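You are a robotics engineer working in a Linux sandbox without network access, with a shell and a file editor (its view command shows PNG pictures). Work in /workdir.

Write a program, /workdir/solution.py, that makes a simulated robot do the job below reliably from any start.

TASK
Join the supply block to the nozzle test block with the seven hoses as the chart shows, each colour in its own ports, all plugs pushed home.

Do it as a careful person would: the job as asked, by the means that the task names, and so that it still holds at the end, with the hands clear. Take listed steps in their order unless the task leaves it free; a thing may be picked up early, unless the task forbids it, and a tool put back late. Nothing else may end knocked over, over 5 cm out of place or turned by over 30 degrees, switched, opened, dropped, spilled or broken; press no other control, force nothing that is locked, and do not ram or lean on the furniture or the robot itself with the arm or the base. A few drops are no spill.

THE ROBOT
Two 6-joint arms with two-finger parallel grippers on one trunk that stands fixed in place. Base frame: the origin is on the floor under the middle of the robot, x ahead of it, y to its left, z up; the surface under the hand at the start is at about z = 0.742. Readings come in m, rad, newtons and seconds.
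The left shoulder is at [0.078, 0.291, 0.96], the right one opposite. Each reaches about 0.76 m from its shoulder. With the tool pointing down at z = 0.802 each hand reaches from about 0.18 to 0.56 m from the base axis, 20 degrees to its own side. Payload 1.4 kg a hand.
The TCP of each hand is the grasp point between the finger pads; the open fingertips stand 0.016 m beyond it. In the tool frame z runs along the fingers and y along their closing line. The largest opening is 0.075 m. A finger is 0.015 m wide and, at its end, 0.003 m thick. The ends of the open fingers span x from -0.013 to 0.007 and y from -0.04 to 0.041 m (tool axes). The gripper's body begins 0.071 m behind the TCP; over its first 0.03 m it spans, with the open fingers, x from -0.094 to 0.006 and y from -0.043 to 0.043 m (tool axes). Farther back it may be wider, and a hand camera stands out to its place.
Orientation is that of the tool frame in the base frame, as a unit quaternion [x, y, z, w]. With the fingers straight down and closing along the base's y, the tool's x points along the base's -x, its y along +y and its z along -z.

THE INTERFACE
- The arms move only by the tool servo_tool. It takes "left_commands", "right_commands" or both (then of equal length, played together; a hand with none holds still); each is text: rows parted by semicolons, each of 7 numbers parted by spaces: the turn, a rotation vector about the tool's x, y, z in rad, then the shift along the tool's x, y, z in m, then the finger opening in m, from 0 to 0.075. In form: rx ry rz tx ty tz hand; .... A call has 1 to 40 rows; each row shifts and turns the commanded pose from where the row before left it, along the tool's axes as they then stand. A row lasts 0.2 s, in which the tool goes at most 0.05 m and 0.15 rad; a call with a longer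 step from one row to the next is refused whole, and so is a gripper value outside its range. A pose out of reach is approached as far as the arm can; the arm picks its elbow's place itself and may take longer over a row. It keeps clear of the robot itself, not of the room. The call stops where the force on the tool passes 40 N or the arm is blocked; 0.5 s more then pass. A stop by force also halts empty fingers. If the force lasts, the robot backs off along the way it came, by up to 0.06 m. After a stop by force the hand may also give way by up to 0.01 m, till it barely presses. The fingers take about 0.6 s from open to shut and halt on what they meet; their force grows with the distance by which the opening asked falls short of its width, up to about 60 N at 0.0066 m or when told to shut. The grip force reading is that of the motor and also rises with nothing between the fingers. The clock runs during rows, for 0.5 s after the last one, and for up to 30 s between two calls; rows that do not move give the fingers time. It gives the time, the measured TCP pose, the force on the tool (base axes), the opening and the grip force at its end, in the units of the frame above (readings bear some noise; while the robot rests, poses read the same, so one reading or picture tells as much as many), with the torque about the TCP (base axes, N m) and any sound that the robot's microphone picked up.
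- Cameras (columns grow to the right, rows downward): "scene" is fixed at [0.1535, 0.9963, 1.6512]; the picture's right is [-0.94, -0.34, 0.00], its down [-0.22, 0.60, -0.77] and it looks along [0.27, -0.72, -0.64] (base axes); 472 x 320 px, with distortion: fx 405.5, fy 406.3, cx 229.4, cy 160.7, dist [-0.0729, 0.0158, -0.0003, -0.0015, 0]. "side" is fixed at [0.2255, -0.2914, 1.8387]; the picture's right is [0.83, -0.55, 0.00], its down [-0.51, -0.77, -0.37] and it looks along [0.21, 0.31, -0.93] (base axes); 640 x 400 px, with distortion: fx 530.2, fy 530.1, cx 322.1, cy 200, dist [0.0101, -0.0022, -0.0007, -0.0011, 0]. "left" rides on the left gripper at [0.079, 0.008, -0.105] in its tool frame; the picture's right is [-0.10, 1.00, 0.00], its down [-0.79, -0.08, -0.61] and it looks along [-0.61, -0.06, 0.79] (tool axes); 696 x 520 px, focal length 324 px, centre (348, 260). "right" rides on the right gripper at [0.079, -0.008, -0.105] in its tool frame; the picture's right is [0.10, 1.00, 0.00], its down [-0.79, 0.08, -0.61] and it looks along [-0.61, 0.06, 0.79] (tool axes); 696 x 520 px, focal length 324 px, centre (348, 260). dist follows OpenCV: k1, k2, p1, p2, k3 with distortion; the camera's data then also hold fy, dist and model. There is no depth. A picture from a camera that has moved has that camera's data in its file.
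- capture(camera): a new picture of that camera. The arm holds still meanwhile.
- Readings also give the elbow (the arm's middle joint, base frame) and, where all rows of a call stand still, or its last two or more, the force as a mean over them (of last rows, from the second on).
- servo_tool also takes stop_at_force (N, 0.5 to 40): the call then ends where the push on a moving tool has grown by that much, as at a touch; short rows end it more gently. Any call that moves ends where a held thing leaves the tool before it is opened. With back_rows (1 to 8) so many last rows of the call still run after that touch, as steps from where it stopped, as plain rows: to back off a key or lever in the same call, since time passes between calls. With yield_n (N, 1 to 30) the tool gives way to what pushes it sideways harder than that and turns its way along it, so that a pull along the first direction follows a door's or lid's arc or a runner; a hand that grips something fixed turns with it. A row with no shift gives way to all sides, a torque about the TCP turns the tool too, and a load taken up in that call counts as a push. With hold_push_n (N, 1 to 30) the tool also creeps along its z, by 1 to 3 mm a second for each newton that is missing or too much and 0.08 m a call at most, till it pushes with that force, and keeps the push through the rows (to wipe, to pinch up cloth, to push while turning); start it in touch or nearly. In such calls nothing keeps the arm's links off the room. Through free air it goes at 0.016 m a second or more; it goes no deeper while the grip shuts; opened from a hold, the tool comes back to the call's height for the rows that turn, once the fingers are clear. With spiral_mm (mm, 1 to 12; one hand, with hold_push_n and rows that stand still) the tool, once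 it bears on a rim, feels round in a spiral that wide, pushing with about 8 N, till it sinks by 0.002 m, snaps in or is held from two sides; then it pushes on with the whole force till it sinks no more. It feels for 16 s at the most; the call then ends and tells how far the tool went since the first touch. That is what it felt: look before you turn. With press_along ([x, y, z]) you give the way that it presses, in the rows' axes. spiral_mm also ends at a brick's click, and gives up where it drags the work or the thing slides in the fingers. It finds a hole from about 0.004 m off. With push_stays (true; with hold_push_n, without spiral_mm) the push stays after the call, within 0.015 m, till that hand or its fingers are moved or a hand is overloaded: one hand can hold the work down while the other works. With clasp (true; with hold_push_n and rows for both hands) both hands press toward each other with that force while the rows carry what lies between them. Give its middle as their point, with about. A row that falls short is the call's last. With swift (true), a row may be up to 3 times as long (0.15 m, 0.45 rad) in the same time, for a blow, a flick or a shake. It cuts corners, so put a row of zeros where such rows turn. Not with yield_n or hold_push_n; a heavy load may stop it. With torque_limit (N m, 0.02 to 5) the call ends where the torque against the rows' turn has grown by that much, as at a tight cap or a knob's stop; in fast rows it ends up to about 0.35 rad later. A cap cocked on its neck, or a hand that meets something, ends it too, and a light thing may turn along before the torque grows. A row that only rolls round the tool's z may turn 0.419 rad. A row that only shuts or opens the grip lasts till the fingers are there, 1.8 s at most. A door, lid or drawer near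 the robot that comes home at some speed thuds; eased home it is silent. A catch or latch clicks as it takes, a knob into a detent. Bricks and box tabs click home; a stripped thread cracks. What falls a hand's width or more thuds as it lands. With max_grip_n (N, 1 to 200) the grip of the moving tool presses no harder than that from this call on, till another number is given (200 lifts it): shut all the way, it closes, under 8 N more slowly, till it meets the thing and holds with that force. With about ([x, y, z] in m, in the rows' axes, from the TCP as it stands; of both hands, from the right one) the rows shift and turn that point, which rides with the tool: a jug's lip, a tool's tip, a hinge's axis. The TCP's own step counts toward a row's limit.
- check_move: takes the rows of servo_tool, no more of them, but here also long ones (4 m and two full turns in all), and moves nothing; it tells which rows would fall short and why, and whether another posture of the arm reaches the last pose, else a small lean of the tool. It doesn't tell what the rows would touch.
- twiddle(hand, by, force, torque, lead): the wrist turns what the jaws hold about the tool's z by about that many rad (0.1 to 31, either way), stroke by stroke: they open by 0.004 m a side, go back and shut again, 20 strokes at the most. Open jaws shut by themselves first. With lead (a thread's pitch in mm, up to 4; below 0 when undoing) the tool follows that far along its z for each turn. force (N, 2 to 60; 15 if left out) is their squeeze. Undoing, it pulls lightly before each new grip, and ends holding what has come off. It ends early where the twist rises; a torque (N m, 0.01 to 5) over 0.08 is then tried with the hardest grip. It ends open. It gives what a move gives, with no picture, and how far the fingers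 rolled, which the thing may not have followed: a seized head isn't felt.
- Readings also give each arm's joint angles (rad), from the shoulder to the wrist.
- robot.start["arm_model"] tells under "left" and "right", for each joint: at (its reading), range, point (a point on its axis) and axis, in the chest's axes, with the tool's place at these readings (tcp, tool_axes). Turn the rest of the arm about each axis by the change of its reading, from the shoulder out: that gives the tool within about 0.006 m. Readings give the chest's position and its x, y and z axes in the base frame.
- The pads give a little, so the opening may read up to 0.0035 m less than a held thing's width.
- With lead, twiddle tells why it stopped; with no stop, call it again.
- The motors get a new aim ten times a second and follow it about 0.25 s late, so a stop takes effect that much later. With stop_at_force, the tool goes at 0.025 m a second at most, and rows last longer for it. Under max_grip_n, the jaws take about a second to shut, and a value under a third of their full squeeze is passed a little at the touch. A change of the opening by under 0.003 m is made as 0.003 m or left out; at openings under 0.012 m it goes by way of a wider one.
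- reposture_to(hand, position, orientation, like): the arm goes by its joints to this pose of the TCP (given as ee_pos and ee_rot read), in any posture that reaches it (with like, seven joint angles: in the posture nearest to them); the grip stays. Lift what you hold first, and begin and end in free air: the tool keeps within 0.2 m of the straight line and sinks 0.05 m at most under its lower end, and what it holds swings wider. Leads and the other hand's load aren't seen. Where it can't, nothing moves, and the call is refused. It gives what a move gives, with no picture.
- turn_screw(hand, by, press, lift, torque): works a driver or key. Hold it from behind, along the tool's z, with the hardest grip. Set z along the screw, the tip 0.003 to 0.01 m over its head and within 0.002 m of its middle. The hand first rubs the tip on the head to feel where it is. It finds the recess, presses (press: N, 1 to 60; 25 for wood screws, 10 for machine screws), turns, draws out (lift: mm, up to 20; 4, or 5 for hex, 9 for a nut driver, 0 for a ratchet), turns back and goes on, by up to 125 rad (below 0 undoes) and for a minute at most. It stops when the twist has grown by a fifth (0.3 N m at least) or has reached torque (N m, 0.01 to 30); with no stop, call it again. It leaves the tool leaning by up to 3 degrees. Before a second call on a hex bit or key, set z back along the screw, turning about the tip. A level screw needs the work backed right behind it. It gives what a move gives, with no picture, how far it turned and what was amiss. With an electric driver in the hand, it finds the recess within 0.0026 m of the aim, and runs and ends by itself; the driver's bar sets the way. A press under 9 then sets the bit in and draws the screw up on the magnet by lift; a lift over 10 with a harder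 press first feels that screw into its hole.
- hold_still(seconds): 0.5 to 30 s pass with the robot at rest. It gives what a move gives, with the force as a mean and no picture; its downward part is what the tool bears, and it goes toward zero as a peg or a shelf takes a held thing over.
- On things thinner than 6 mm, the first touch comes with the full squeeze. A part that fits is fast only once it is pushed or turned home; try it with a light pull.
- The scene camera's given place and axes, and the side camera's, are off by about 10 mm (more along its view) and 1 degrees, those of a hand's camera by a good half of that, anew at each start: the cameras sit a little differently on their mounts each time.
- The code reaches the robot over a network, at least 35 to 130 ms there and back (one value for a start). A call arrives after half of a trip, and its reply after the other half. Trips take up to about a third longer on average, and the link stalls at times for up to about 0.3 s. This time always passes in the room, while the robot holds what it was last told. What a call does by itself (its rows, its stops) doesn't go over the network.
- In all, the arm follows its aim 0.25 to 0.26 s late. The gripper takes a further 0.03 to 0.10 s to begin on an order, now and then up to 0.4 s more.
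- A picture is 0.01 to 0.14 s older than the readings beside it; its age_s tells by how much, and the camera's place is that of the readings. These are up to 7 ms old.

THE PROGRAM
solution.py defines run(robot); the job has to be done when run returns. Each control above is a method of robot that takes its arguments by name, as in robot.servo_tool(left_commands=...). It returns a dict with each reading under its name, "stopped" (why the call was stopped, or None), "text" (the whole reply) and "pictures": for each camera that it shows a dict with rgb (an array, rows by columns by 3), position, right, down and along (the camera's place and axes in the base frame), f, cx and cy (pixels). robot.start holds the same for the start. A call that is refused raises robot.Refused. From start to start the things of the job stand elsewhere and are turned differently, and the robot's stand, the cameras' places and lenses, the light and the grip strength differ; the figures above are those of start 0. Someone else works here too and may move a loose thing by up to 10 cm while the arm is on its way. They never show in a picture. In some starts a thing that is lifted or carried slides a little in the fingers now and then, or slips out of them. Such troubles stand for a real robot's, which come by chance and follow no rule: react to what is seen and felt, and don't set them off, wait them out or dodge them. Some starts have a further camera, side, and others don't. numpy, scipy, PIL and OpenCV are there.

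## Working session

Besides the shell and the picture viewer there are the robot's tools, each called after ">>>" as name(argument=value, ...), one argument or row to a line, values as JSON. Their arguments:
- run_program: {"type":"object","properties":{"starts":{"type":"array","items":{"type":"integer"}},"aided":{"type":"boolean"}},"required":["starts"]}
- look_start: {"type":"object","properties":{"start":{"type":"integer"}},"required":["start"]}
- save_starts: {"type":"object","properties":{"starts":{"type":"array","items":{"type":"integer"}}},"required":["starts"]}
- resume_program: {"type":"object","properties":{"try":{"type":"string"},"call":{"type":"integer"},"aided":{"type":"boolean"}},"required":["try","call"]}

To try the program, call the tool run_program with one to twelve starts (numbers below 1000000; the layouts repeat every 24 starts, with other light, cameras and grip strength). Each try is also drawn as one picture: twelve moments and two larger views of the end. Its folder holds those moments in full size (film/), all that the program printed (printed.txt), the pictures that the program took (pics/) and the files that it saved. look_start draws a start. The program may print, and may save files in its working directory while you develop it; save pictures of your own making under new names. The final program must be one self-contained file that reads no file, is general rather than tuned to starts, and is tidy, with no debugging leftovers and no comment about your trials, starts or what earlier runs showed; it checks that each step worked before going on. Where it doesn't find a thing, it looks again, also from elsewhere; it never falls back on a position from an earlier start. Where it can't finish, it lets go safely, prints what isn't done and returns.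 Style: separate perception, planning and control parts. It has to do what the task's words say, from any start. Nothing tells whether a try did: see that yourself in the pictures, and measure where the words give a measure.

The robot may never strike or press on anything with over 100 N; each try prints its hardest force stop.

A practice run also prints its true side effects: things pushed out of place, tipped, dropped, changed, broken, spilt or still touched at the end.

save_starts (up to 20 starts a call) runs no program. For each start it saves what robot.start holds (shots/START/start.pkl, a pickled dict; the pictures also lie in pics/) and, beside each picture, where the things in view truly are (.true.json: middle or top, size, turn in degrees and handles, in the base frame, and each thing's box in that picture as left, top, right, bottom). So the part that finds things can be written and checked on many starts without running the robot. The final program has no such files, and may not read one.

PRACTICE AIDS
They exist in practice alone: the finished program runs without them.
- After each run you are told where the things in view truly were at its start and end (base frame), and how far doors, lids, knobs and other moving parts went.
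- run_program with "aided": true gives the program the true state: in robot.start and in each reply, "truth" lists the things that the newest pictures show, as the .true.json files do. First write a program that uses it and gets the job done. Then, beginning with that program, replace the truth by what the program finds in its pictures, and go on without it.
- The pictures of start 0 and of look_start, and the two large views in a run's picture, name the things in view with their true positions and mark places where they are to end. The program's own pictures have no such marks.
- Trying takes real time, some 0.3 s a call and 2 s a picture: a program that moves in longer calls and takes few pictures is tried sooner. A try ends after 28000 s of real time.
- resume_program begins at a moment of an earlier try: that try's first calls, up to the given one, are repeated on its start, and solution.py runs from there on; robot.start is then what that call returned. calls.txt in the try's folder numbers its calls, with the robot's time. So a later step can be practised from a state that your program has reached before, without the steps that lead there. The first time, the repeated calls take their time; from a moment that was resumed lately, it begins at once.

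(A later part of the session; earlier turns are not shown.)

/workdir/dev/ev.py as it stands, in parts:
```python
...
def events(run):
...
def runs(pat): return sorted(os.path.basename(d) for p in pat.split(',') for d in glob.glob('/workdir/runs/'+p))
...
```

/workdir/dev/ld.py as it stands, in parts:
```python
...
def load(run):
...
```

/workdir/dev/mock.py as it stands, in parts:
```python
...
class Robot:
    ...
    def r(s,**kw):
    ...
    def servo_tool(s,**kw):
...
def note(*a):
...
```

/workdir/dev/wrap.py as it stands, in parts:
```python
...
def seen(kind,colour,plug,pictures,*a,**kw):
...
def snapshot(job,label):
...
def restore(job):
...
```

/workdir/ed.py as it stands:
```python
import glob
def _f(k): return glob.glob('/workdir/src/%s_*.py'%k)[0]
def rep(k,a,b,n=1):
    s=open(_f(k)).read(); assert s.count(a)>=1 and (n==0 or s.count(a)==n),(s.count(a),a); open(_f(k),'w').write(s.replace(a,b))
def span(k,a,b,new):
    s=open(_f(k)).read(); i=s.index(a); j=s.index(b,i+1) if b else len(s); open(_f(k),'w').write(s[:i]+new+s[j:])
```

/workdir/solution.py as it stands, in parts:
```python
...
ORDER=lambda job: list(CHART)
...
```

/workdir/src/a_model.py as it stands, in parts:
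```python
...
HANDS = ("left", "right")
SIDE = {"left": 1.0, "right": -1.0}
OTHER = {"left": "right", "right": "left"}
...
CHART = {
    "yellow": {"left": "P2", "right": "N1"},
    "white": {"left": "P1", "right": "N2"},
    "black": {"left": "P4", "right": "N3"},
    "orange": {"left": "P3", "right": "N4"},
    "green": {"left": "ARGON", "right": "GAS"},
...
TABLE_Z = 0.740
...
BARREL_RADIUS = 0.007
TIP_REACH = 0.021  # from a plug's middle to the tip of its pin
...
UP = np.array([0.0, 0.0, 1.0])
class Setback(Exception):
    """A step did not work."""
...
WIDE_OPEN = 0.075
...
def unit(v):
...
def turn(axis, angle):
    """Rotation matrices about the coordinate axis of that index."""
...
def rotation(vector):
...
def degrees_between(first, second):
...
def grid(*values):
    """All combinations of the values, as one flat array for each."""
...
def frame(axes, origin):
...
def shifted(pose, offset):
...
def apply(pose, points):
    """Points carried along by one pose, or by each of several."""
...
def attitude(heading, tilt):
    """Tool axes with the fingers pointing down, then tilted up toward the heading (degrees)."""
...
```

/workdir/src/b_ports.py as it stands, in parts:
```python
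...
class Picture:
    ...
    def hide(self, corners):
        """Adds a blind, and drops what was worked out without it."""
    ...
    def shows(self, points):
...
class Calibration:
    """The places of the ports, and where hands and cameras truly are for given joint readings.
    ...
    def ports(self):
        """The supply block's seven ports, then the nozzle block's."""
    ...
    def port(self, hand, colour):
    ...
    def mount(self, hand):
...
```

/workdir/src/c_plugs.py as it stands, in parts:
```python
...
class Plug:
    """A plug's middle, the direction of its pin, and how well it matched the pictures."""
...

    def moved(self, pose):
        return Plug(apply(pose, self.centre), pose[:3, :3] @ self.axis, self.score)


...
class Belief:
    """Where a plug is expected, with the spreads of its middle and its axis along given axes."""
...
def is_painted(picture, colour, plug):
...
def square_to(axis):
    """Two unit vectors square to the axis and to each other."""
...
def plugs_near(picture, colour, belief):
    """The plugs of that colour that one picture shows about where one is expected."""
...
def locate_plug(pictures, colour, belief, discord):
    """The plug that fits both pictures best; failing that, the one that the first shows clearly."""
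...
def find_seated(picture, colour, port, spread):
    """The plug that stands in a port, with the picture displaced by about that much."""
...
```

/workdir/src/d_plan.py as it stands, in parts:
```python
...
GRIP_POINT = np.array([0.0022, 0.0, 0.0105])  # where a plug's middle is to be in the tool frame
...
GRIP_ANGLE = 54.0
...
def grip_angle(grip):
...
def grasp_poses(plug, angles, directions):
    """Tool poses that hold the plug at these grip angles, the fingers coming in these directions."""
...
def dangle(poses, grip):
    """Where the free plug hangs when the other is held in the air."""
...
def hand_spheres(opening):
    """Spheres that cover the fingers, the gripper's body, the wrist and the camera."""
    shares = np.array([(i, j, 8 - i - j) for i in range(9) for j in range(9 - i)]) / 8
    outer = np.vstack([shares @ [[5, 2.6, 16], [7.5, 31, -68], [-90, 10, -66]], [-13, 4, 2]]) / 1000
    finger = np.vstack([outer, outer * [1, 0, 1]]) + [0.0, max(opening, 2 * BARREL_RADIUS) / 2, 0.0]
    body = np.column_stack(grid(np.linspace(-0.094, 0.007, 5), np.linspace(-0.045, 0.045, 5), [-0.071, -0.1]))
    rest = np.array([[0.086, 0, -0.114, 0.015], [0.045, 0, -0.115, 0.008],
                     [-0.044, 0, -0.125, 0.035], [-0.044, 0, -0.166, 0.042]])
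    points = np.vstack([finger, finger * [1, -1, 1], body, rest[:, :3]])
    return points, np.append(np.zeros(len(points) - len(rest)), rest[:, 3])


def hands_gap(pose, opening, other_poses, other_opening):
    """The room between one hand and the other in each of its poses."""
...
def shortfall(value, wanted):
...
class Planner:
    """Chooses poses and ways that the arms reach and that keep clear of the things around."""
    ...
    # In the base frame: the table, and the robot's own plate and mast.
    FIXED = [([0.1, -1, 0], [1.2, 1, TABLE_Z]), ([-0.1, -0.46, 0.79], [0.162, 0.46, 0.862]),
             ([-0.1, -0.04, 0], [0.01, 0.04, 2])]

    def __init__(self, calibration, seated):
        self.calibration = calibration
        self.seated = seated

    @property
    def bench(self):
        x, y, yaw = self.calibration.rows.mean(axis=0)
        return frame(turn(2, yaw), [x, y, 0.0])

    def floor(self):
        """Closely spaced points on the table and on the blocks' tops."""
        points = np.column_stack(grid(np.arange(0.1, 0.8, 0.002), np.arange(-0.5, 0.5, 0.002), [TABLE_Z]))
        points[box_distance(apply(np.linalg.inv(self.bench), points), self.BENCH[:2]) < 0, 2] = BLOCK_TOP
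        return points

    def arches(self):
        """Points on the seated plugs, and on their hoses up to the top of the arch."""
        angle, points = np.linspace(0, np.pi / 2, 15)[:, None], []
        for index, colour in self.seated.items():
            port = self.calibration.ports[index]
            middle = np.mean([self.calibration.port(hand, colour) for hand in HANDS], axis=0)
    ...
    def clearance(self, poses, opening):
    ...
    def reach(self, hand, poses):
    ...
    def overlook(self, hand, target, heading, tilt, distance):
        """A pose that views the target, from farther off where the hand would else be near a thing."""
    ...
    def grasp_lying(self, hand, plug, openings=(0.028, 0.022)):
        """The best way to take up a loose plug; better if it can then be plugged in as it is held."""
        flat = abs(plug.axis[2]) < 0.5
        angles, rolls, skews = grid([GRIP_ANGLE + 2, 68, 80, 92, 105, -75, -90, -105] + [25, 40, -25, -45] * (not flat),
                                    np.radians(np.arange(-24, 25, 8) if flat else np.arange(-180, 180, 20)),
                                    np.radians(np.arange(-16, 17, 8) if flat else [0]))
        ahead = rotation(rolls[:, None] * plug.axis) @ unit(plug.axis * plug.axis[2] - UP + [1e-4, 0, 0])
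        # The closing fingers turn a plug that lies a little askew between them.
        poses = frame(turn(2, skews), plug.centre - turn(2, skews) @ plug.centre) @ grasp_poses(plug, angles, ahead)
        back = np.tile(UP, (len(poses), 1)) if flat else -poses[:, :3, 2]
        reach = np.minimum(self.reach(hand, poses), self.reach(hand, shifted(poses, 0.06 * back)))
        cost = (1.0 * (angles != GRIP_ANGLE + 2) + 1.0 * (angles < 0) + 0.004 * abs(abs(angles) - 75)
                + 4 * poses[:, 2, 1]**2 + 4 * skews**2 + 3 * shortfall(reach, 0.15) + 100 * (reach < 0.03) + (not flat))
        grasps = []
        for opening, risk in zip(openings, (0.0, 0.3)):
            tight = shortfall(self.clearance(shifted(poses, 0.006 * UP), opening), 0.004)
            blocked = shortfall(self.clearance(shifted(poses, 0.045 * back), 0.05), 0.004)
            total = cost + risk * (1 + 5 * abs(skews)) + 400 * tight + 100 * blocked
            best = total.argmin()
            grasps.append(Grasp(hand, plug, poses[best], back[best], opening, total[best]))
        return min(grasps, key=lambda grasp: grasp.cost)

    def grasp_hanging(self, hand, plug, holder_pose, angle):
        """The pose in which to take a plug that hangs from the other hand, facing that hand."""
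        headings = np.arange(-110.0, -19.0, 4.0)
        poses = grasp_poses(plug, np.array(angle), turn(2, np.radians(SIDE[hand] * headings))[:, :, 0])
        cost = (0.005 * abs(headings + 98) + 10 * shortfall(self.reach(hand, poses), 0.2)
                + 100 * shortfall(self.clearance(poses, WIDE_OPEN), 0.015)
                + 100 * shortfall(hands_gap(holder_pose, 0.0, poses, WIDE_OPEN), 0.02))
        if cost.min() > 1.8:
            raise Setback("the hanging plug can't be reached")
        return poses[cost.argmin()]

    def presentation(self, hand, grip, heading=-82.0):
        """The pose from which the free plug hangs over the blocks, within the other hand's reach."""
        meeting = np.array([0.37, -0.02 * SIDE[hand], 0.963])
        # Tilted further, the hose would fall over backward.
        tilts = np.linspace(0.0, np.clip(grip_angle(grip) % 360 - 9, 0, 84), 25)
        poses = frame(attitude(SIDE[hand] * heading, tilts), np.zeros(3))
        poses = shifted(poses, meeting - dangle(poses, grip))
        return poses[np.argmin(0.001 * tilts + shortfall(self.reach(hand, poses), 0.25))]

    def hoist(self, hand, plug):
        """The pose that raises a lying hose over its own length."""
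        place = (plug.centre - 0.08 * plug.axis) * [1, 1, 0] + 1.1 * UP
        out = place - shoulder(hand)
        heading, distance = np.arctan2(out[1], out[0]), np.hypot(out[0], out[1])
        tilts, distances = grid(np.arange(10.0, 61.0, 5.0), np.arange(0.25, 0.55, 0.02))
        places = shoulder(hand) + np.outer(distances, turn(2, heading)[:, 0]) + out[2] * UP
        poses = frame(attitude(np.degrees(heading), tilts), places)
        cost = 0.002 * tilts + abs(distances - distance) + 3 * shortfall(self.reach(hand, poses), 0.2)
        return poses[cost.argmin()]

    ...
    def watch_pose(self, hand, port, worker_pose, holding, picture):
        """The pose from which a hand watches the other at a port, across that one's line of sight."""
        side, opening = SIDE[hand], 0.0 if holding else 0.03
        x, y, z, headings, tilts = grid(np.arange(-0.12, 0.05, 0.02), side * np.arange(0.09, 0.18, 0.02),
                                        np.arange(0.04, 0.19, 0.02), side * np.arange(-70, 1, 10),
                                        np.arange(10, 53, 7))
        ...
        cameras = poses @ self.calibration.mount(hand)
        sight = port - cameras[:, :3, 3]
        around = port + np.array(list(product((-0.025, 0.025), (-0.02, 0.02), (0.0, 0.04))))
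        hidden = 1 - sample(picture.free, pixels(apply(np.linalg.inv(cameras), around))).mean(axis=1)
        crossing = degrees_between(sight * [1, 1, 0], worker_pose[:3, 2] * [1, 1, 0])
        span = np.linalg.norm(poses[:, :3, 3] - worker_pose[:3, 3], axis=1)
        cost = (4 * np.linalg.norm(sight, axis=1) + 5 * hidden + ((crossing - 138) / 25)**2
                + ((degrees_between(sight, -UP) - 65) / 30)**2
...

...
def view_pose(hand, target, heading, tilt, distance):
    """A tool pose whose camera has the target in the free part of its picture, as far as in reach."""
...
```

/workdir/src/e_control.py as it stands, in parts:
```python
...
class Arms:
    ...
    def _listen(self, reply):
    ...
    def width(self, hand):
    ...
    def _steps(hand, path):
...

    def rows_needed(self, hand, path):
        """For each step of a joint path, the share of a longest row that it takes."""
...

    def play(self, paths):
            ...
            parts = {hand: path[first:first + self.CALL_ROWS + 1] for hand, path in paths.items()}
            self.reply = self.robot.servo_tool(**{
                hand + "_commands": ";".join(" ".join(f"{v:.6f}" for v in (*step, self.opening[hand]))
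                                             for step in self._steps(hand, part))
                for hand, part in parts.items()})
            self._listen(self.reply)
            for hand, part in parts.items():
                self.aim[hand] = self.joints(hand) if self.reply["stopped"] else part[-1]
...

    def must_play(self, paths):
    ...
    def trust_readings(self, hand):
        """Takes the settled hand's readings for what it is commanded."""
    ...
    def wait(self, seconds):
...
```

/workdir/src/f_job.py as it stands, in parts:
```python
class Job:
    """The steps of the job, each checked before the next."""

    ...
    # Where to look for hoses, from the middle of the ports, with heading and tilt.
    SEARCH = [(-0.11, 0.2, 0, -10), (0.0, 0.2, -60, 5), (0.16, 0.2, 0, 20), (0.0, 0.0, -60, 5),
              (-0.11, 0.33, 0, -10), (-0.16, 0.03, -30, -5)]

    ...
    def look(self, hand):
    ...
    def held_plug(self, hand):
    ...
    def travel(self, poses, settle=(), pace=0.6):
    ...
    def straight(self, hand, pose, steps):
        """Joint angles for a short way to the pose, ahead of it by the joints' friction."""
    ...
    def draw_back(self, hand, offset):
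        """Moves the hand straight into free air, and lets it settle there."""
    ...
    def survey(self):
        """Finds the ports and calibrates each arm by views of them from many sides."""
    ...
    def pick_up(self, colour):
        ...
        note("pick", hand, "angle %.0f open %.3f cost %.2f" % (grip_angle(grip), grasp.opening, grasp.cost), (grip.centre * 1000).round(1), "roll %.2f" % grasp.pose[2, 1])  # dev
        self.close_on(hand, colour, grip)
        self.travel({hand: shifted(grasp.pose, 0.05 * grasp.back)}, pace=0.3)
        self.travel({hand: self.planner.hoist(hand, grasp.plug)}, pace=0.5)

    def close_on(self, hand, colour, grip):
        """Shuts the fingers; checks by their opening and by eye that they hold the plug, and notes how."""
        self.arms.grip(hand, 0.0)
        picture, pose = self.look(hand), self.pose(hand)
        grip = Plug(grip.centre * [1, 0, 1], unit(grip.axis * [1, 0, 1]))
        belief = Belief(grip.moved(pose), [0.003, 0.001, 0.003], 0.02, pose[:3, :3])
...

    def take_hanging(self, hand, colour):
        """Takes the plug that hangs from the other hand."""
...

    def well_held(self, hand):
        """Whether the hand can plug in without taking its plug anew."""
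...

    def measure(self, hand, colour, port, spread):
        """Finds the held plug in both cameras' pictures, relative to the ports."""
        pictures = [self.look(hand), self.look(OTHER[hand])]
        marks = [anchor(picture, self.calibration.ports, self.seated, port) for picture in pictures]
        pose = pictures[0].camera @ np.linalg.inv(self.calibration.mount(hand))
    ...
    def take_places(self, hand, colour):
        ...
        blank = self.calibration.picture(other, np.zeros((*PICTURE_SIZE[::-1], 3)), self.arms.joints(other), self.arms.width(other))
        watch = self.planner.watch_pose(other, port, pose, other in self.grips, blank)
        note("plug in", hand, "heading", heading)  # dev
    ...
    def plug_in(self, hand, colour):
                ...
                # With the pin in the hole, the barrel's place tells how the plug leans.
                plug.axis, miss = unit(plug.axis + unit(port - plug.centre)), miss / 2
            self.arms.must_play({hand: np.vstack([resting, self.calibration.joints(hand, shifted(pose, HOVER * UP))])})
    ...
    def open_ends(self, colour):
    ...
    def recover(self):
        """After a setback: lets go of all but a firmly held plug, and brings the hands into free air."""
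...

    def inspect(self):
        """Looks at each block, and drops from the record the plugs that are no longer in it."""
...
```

View /workdir/v/a.png

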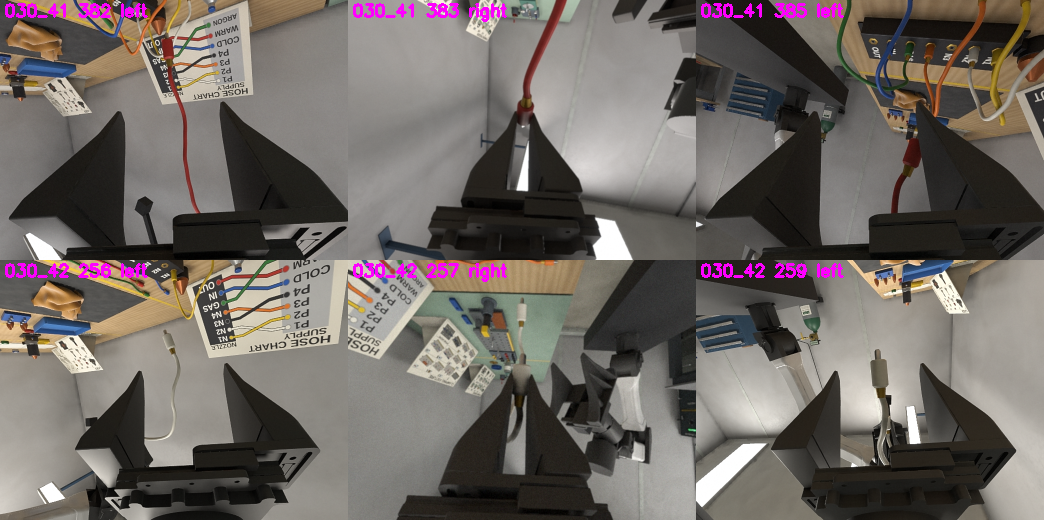

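```bash
cd /workdir && cp -r src /tmp/src030 && python3 - <<'E'
from ed import *
# --- plugs: solid of a held plug
rep('c','''    def moved(self, pose):
        return Plug(apply(pose, self.centre), pose[:3, :3] @ self.axis, self.score)
''','''    @property
    def corners(self):
        """The corners of a box that holds the plug with a little to spare."""
        edges = np.vstack([(TIP_REACH + 0.001) * self.axis, (BARREL_RADIUS + 0.001) * square_to(self.axis)])
        return self.centre + np.array(list(product((-1, 1), repeat=3))) @ edges

    def moved(self, pose):
        return Plug(apply(pose, self.centre), pose[:3, :3] @ self.axis, self.score)
''')
# --- planning
rep('d','[7.5, 31, -68], [-90, 10, -66]], [-13, 4, 2]]) / 1000','[7.5, 31, -68], [-93, 15, -56]], [-13, 4, 2]]) / 1000')
rep('d','''        flat = abs(plug.axis[2]) < 0.5
        angles, rolls, skews = grid([GRIP_ANGLE + 2, 68''','''        flat = abs(plug.axis[2]) < 0.5
        if abs(plug.axis[2]) < 0.14:
            plug = Plug(plug.centre, unit(plug.axis * [1, 1, 0]))
        angles, rolls, skews = grid([GRIP_ANGLE + 3, 68''')
rep('d','(angles != GRIP_ANGLE + 2)','(angles != GRIP_ANGLE + 3)')
span('d','    def grasp_hanging(','    def presentation(','''    def grasp_hanging(self, hand, plug, holder_pose, angle):
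        """The pose in which to hold a plug that hangs from the other hand, at about that grip angle."""
        facing = turn(2, np.radians(-98 * SIDE[hand]))[:, 0]
        rolls, changes = grid(np.radians(np.arange(-120, 121, 5)), [0, 15, -15, 30, -30])
        angles = np.sign(angle) * np.maximum(abs(angle) + changes, min(abs(angle), GRIP_ANGLE))
        directions = rotation(rolls[:, None] * plug.axis) @ unit(facing - (facing @ plug.axis) * plug.axis)
        poses = grasp_poses(plug, angles, directions)
        trouble = (10 * shortfall(self.reach(hand, poses), 0.2)
                   + 100 * shortfall(self.clearance(poses, WIDE_OPEN), 0.015)
                   + 100 * shortfall(hands_gap(holder_pose, 0.0, poses, WIDE_OPEN), 0.02))
        best = np.argmin(trouble + 0.005 * degrees_between(directions, facing) + 0.04 * abs(changes))
        if trouble[best] > 1.7:
            raise Setback("the hanging plug can't be reached")
        return poses[best]

''')
rep('d','''    def hoist(self, hand, plug):''','''    def resting_place(self, hand):
        """A plug as it lies when that hand has laid its hose down beside the blocks."""
        centre = apply(self.bench, [-0.13, 0.25 * SIDE[hand], TABLE_Z + BARREL_RADIUS])
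        return Plug(np.maximum(centre, [0.27, -1, 0]), -self.bench[:3, 0])

    def hoist(self, hand, plug):''')
rep('d','''        around = port + np.array(list(product((-0.025, 0.025), (-0.02, 0.02), (0.0, 0.04))))
''','''        around = port + np.column_stack(grid(np.linspace(-0.021, 0.021, 4), [-0.016, 0.016], [0.0, 0.022, 0.044]))
''')
rep('d','+ 5 * hidden +','+ 10 * hidden +')
# --- control
rep('e','''            self.reply = self.robot.servo_tool(**{
                hand + "_commands": ";".join(" ".join(f"{v:.6f}" for v in (*step, self.opening[hand]))
                                             for step in self._steps(hand, part))
                for hand, part in parts.items()})
            self._listen(self.reply)
''','''            commands = {hand + "_commands": self._rows(hand, part) for hand, part in parts.items()}
            try:
                self.reply = self._listen(self.robot.servo_tool(**commands))
            except self.robot.Refused as refusal:
                raise Setback(f"a move was refused ({refusal})") from refusal
''')
rep('e','''    def rows_needed(''','''    def _rows(self, hand, path):
        return ";".join(" ".join(f"{value:.6f}" for value in (*step, self.opening[hand]))
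                        for step in self._steps(hand, path))

    def rows_needed(''')
# --- job
rep('f','''    SEARCH = [(-0.11, 0.2, 0, -10), (0.0, 0.2, -60, 5), (0.16, 0.2, 0, 20), (0.0, 0.0, -60, 5),
              (-0.11, 0.33, 0, -10), (-0.16, 0.03, -30, -5)]''','''    SEARCH = [(-0.08, 0.24, -70, 10), (-0.11, 0.2, 0, -10), (0.12, 0.22, -50, 15), (0.0, 0.0, -60, 5),
              (-0.11, 0.33, 0, -10), (-0.16, 0.03, -30, -5)]''')
span('f','    def take_hanging(','    def well_held(','''    def offer(self, hand):
        """The pose in which a hand offers its hose to the other, and how the free plug then hangs."""
        pose = self.planner.presentation(hand, self.grips[hand])
        return pose, Plug(dangle(pose, self.grips[hand]), -UP)

    def leave_hanging(self, hand):
        """Lets go of a plug just where it will hang from the other hand."""
        offer, plug = self.offer(OTHER[hand])
        pose = self.planner.grasp_hanging(hand, plug, offer, grip_angle(self.grips[hand]))
        self.travel({OTHER[hand]: offer, hand: pose}, pace=0.5)
        del self.grips[hand]
        self.arms.grip(hand, WIDE_OPEN)
        self.draw_back(hand, -0.06 * unit(pose[:3, 2] * [1, 1, 0]))

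    def find_hanging(self, hand, colour):
        """Finds the plug that hangs from the other hand, in two views that agree."""
        offer, expected = self.offer(OTHER[hand])
        self.arms.opening[hand] = WIDE_OPEN
        pictures = []
        for heading, lean in ((-35, 0.3), (-85, 0.4), (-20, 0.8)):
            self.travel({OTHER[hand]: offer, hand: view_pose(hand, expected.centre, heading, 60, 0.25)}, pace=0.45)
            self.arms.wait(2.0)
            pictures = [self.look(hand), pictures[0] if pictures else self.look(OTHER[hand])]
            belief = Belief(expected, 0.04, lean)
            plug = locate_plug(pictures, colour, belief, 0.004)
            seen("hanging", colour, plug, pictures, "off", ((plug.centre - expected.centre) * 1000).round(1), plug.axis.round(2), [int(p.shows(plug.centre)) for p in pictures], belief=belief)  # dev
            if plug.score > 0.3 and pictures[1].shows(plug.centre):
                return plug
        raise Setback("the hanging plug was not found")

    def take_hanging(self, hand, colour):
        """Takes the plug that hangs from the other hand, or takes it anew."""
        if hand in self.grips:
            self.leave_hanging(hand)
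        plug = self.find_hanging(hand, colour)
        # A hose that hangs straight passes nearer to the gripper's body than one that arches away.
        angle = GRIP_ANGLE + (0 if self.held_plug(OTHER[hand]).axis[2] < -0.2 else 3)
        for step in range(6):
            self.travel({hand: self.planner.grasp_hanging(hand, plug, self.pose(OTHER[hand]), angle)}, [hand], 0.5)
            self.arms.trust_readings(hand)
            picture, pose = self.look(hand), self.pose(hand)
            plugs = plugs_near(picture, colour, Belief(plug, 0.012, [0.03, 0.1, 0.03], pose[:3, :3]))
            if not plugs or plugs[0].score < 0.3:
                raise Setback("the hanging plug was lost from sight")
            plug = plugs[0]
            grip = plug.moved(np.linalg.inv(pose))
            short = (grip.centre - GRIP_POINT) @ np.cross(grip.axis, [0, 1, 0])
            seen("near", colour, plug, [picture], "angle %.0f short %.1f" % (angle, short * 1000), ((grip.centre - GRIP_POINT) * 1000).round(1), plug.axis.round(2))  # dev
            if short < 0.002 and np.linalg.norm(grip.centre - GRIP_POINT) < 0.01:
                self.arms.must_play({hand: self.straight(hand, shifted(pose, plug.centre - apply(pose, GRIP_POINT)), 2)})
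                self.arms.grip(hand, 0.0)
                if self.arms.width(hand) < 0.02:
                    self.note_grip(hand, colour, Plug(GRIP_POINT, grip.axis))
                    return
                # The roots of the fingers have met the hose.
                note("roots", self.arms.width(hand))  # dev
                self.arms.grip(hand, WIDE_OPEN)
                angle += 4
            elif short > (0.002 if step else 0.006):
                # A plug that keeps ahead of the fingers is pushed by the gripper's body on its hose.
                angle += min(1 + 400 * short, 5)
        raise Setback("the hanging plug kept moving away")

''')
rep('f','''    def close_on(self, hand, colour, grip):
        """Shuts the fingers; checks by their opening and by eye that they hold the plug, and notes how."""
        self.arms.grip(hand, 0.0)
''','''    def note_grip(self, hand, colour, grip):
        """Checks by their opening and by eye that the shut fingers hold the plug, and notes how."""
''')
rep('f','''        self.close_on(hand, colour, grip)
''','''        self.arms.grip(hand, 0.0)
        self.note_grip(hand, colour, grip)
''',2)
rep('f','''    def measure(self, hand, colour, port, spread):
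        """Finds the held plug in both cameras' pictures, relative to the ports."""
        pictures = [self.look(hand), self.look(OTHER[hand])]
''','''    def past_own_plug(self, picture):
        """The picture, with the plug in its own hand marked as blocking the view."""
        if picture.hand in self.grips:
            picture.hide(apply(np.linalg.inv(self.calibration.mount(picture.hand)), self.grips[picture.hand].corners))
        return picture

    def measure(self, hand, colour, port, spread):
        """Finds the held plug in both cameras' pictures, relative to the ports."""
        pictures = [self.look(hand), self.past_own_plug(self.look(OTHER[hand]))]
''')
rep('f','other in self.grips, blank)','other in self.grips, self.past_own_plug(blank))')
span('f','    def inspect(',None,'''    def put_down(self, colour):
        """Lays a held hose beside the blocks; with one end plugged in, lays the other by its port."""
        if len(self.grips) == 2:
            self.leave_hanging(OTHER[self.tried[colour][-1].hand])
        for hand in list(self.grips):
            if len(self.open_ends(colour)) == 2:
                plug = self.planner.resting_place(hand)
                self.travel({**self.REST, hand: self.planner.hoist(hand, plug)}, pace=0.4)
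                self.travel({hand: frame(attitude(0.0, 10.0), plug.centre - 0.14 * plug.axis + 0.22 * UP)}, pace=0.3)
                self.travel({hand: frame(attitude(0.0, 0.0), plug.centre + 0.03 * UP)}, pace=0.3)
            else:
                beside = self.calibration.port(hand, colour) + [0.0, 0.025 * SIDE[hand], 0.03]
                self.travel({hand: frame(attitude(-87.0 * SIDE[hand], GRIP_ANGLE), beside)}, pace=0.3)
            del self.grips[hand]
            self.arms.grip(hand, 0.04)
            self.draw_back(hand, np.array([0.0, 0.03 * SIDE[hand], 0.06]))
            note("put down")  # dev

    def attend(self, colour):
        """Tries a few times to connect a hose, and lays it down if it resists."""
        for step in 4 * [self.connect] + 3 * [self.put_down]:
            if self.open_ends(colour):
                try:
                    step(colour)
                except Setback as setback:
                    note("SETBACK", setback)  # dev
                    snapshot(self, "setback")  # dev
                    print(f"The {colour} hose: {setback}.")
                    self.recover()

    def inspect(self):
        """Looks at each block, and drops from the record the plugs that are not seen home in it."""
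        for hand in HANDS:
            unseen = [colour for colour in CHART if hand not in self.open_ends(colour)]
            for heading in (-85, -60, -105):
                if unseen:
                    middle = np.mean([self.calibration.port(hand, colour) for colour in unseen], axis=0)
                    self.arms.opening[hand] = WIDE_OPEN
                    self.travel({**self.REST, hand: self.planner.overlook(hand, middle + 0.02 * UP, heading, 35, 0.22)})
                    self.arms.wait(0.5)
                    picture = self.look(hand)
                    for colour in list(unseen):
                        plug = find_seated(picture, colour, self.calibration.port(hand, colour), 0.003)
                        seen("seated", colour, plug, [picture], ((plug.centre - self.calibration.port(hand, colour)) * 1000).round(1), is_painted(picture, colour, plug))  # dev

    def work(self):
        for colour in ORDER(self):
            snapshot(self, "hose " + colour)  # dev
            for _ in range(2):
                self.attend(colour)
        snapshot(self, "inspect")  # dev
        self.inspect()
        self.travel(self.REST)


def run(robot):
    job = Job(robot)
    if not restore(job):  # dev
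        job.survey()
    job.work()
''')
E
cd dev; export OMP_NUM_THREADS=1; cat > h1.py <<'E'
from ev import *
n=0
for run in runs('030*,029*'):
    o=[]
    for v,pics,cal in events(run):
        if v['kind']=='hanging':
            ps=pics(); p=Plug(**v['plug']); o.append('%s%d%d'%(v['colour'][0],ps[1].shows(p.centre),is_painted(ps[1],v['colour'],p)))
    print(run,*o)
E
python3 h1.py; python3 mock.py 24,26,35 0 | cut -c1-150 | tail -30
```

```text
029_start40 y11
029_start41 y11
029_start42 y11
029_start43 y11
029_start44 y11
029_start45 y11
030_start40 y11 w11 b11 o11 g11 b11 r00 r00 r00 r10 r10 r10
030_start41 y11 w11 o11 g11 b11 r00 r00 r10 r10 r11 r11
030_start42 y11 w11 w11 w11 w11 b11 b11 o11 o11 g11
030_start45 y11 w11 b00 b11 o11 o11 g11 b11 r00 r00 r00 r00 r00
24 [ 0.46 -0.  ] seated 14 t530 cpu 18
26 [ 0.36 -0.16] seated 14 t522 cpu 21
t346 held green watch cost 2.10 0.0 -0.09 0.1 20.0 38
t504 held red watch cost 2.34 -0.04 0.09 0.1 -20.0 31
35 [0.34 0.04] seated 14 t548 cpu 19
```

```bash
cd /workdir/dev; export OMP_NUM_THREADS=1; cat > g2.py <<'E'
from ld import *
note=lambda*a:0
C=pickle.load(open('cal025.pkl','rb'))
for d in sorted(glob.glob('/workdir/runs/02[6-9]*')+glob.glob('/workdir/runs/03*')):
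    try: sn=[e for e in pickle.load(open(d+'/log.pkl','rb')) if e['kind']=='snap']
    except Exception: continue
    if sn: C[int(d.split('start')[1])%24+24]=sn[0]['state']['cal']
pickle.dump(C,open('cal025.pkl','wb'))
for s in sorted(C):
    cal=Calibration.__new__(Calibration); cal.__dict__.update(C[s]); pl=Planner(cal,{})
    T=json.load(open('/workdir/shots/%d/pics/000_left.true.json'%(s%24))); T=T if isinstance(T,list) else T['things']
    o=[]
    for c in('yellow','white','black','orange','blue'):
        ends=np.array([t for t in T if t['name']==c+' hose'][0]['corners'][:2]); r=[]
        for t in T:
            if t['name']==c+' hose plug':
                p=np.array(t['centre']); e=ends[np.linalg.norm(ends-p,axis=1).argmin()]
                for h in HANDS:
                    g=pl.grasp_lying(h,Plug(p,unit((p-e)*[1,1,0]))); r.append((g.cost,grip_angle(g.plug.moved(np.linalg.inv(g.pose)))))
        o.append('%s %.1f/%.0f'%(c[:3],*min(r)))
    print(s,*o)
E
python3 g2.py; python3 mock.py 24,26,35 0.04 | cut -c1-150 | tail -30
```

```text
24 yel 0.1/57 whi 1.0/80 bla 1.1/105 ora 1.0/62 blu 1.0/62
25 yel 0.4/57 whi 0.1/57 bla 0.6/59 ora 0.1/57 blu 0.4/58
26 yel 0.1/57 whi 0.1/57 bla 2.3/64 ora 0.1/57 blu 2.0/-75
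27 yel 1.0/80 whi 0.1/57 bla 1.3/60 ora 1.0/80 blu 1.1/92
28 yel 0.5/57 whi 1.1/92 bla 0.2/58 ora 0.4/58 blu 3.3/57
29 yel 0.1/57 whi 1.0/80 bla 0.5/59 ora 0.1/57 blu 1.1/92
30 yel 0.1/57 whi 0.1/57 bla 0.1/57 ora 1.0/80 blu 0.2/57
32 yel 0.1/57 whi 0.9/62 bla 0.1/57 ora 0.1/57 blu 2.8/-92
33 yel 0.1/57 whi 1.1/92 bla 0.9/62 ora 0.2/57 blu 0.4/57
34 yel 0.1/57 whi 0.1/57 bla 0.5/59 ora 0.1/57 blu 0.1/57
35 yel 0.1/57 whi 0.1/57 bla 0.1/57 ora 0.1/57 blu 0.4/57
36 yel 0.2/57 whi 0.2/58 bla 1.1/92 ora 1.0/80 blu 1.0/80
37 yel 0.1/57 whi 0.1/57 bla 6.5/57 ora 0.1/57 blu 0.6/59
38 yel 0.1/57 whi 1.0/80 bla 2.8/57 ora 1.0/80 blu 0.4/57
40 yel 0.1/57 whi 1.0/80 bla 0.6/59 ora 0.4/58 blu 0.2/58
41 yel 0.1/57 whi 0.1/57 bla 1.9/78 ora 0.1/57 blu 0.1/57
42 yel 0.1/57 whi 0.1/57 bla 0.4/57 ora 0.1/57 blu 3.5/59
43 yel 0.1/57 whi 0.1/57 bla 1.7/90 ora 0.2/58 blu 0.4/57
44 yel 0.1/57 whi 0.1/57 bla 0.8/62 ora 0.4/58 blu 1.0/80
45 yel 0.1/57 whi 0.1/57 bla 1.1/105 ora 0.1/57 blu 0.2/57
The black hose: the held plug was not seen.
t452 hose blue best cost 103.08 right
The red hose: the held plug was not seen.
The red hose: a plug slipped from the fingers.
The red hose: a pose is out of reach.
24 [ 0.46 -0.  ] seated 14 t691 cpu 27
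The yellow hose: a pose is out of reach.
The yellow hose: a pose is out of reach.
The yellow hose: a pose is out of reach.
The white hose: the held plug was not seen.
The white hose: a pose is out of reach.
The orange hose: the hanging plug was lost from sight.
The orange hose: the arm was stopped (x).
The green hose: the hanging plug was lost from sight.
The blue hose: the plug is no longer where it was seen.
26 [ 0.36 -0.16] seated 14 t681 cpu 22
The white hose: the plug is no longer where it was seen.
The black hose: the held plug was not seen.
The orange hose: a plug slipped from the fingers.
The orange hose: the held plug was not seen.
The orange hose: a pose is out of reach.
t409 hose green best cost 3.80 right
t438 held green watch cost 2.10 0.0 -0.09 0.1 20.0 38
The green hose: the held plug was not seen.
t452 held green watch cost 2.10 0.0 -0.09 0.1 20.0 38
The green hose: the held plug was not seen.
t463 held green watch cost 2.10 0.0 -0.09 0.1 20.0 38
The blue hose: the held plug was not seen.
t625 held red watch cost 2.34 -0.04 0.09 0.1 -20.0 31
35 [0.34 0.04] seated 14 t669 cpu 24
```

```bash
cd /workdir/dev; export OMP_NUM_THREADS=1; sed -i 's/^    t=. ..join(map(str,a))$/&\n    if "out of reach" in t: import traceback; t+=" ".join("%s:%d"%(f.name,f.lineno) for f in traceback.extract_tb(sys.exc_info()[2])[1:]); t="LIMIT"+t[20:]/' mock.py; python3 mock.py 24,26,35 0.04 | grep LIMIT | cut -c1-150 | tail -30;  python3 mock.py 24,26 0.04 v | grep -B8 -m2 LIMIT | cut -c1-150
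```

```text
t265 held black LIMITt of reachconnect:376 plug_in:306 travel:37
t625 held red LIMITt of reachconnect:376 plug_in:306 travel:37
t52 held yellow LIMITt of reachconnect:376 plug_in:306 travel:37
t91 held yellow LIMITt of reachconnect:376 plug_in:306 travel:37
t113 held yellow LIMITt of reachconnect:376 plug_in:306 travel:37
t214 held white LIMITt of reachconnect:376 plug_in:306 travel:37
t387 held orange LIMITt of reachconnect:376 plug_in:306 travel:37
t233 held black nudge [0. 0. 0.] aim 58.2 0
t241 held black stroke [0 0 0] 
t245 held black watch cost 1.17 -0.08 0.09 0.1 -50.0 45
t245 held black plug in right heading 87.5
t250 held black nudge [0. 0. 0.] aim 54.0 0
t255 held black nudge [28.8  0.2  0. ] aim 57.4 0
t264 held black stroke [0 0 0] 
t265 held black nudge [28.8  0.2  0. ] aim 123.5 0
t265 held black LIMITt of reachconnect:376 plug_in:306 travel:37
--
t575 held red SETBACK a plug slipped from the fingers
The red hose: a plug slipped from the fingers.
t594 setback unplugged [ 3.76654381e-05 -1.11184966e-03  6.74165308e-02] 0.013
t611 held red watch cost 1.11 -0.04 -0.09 0.1 30.0 52
t611 held red plug in left heading -87.5
t616 held red nudge [0. 0. 0.] aim 54.0 0
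t624 held red stroke [0 0 0] 
t625 held red nudge [0. 0. 0.] aim 109.9 0
t625 held red LIMITt of reachconnect:376 plug_in:306 travel:37Exception ignored on flushing sys.stdout:
BrokenPipeError: [Errno 32] Broken pipe
```

```bash
cd /workdir && python3 - <<'E'
from ed import *
rep('f','unit(plug.axis + unit(port - plug.centre)), miss / 2','unit(plug.axis + miss / (2 * TIP_REACH)), miss / 2')
E
python3 build.py "TMAX=1200"
```

```text
(no output)
```

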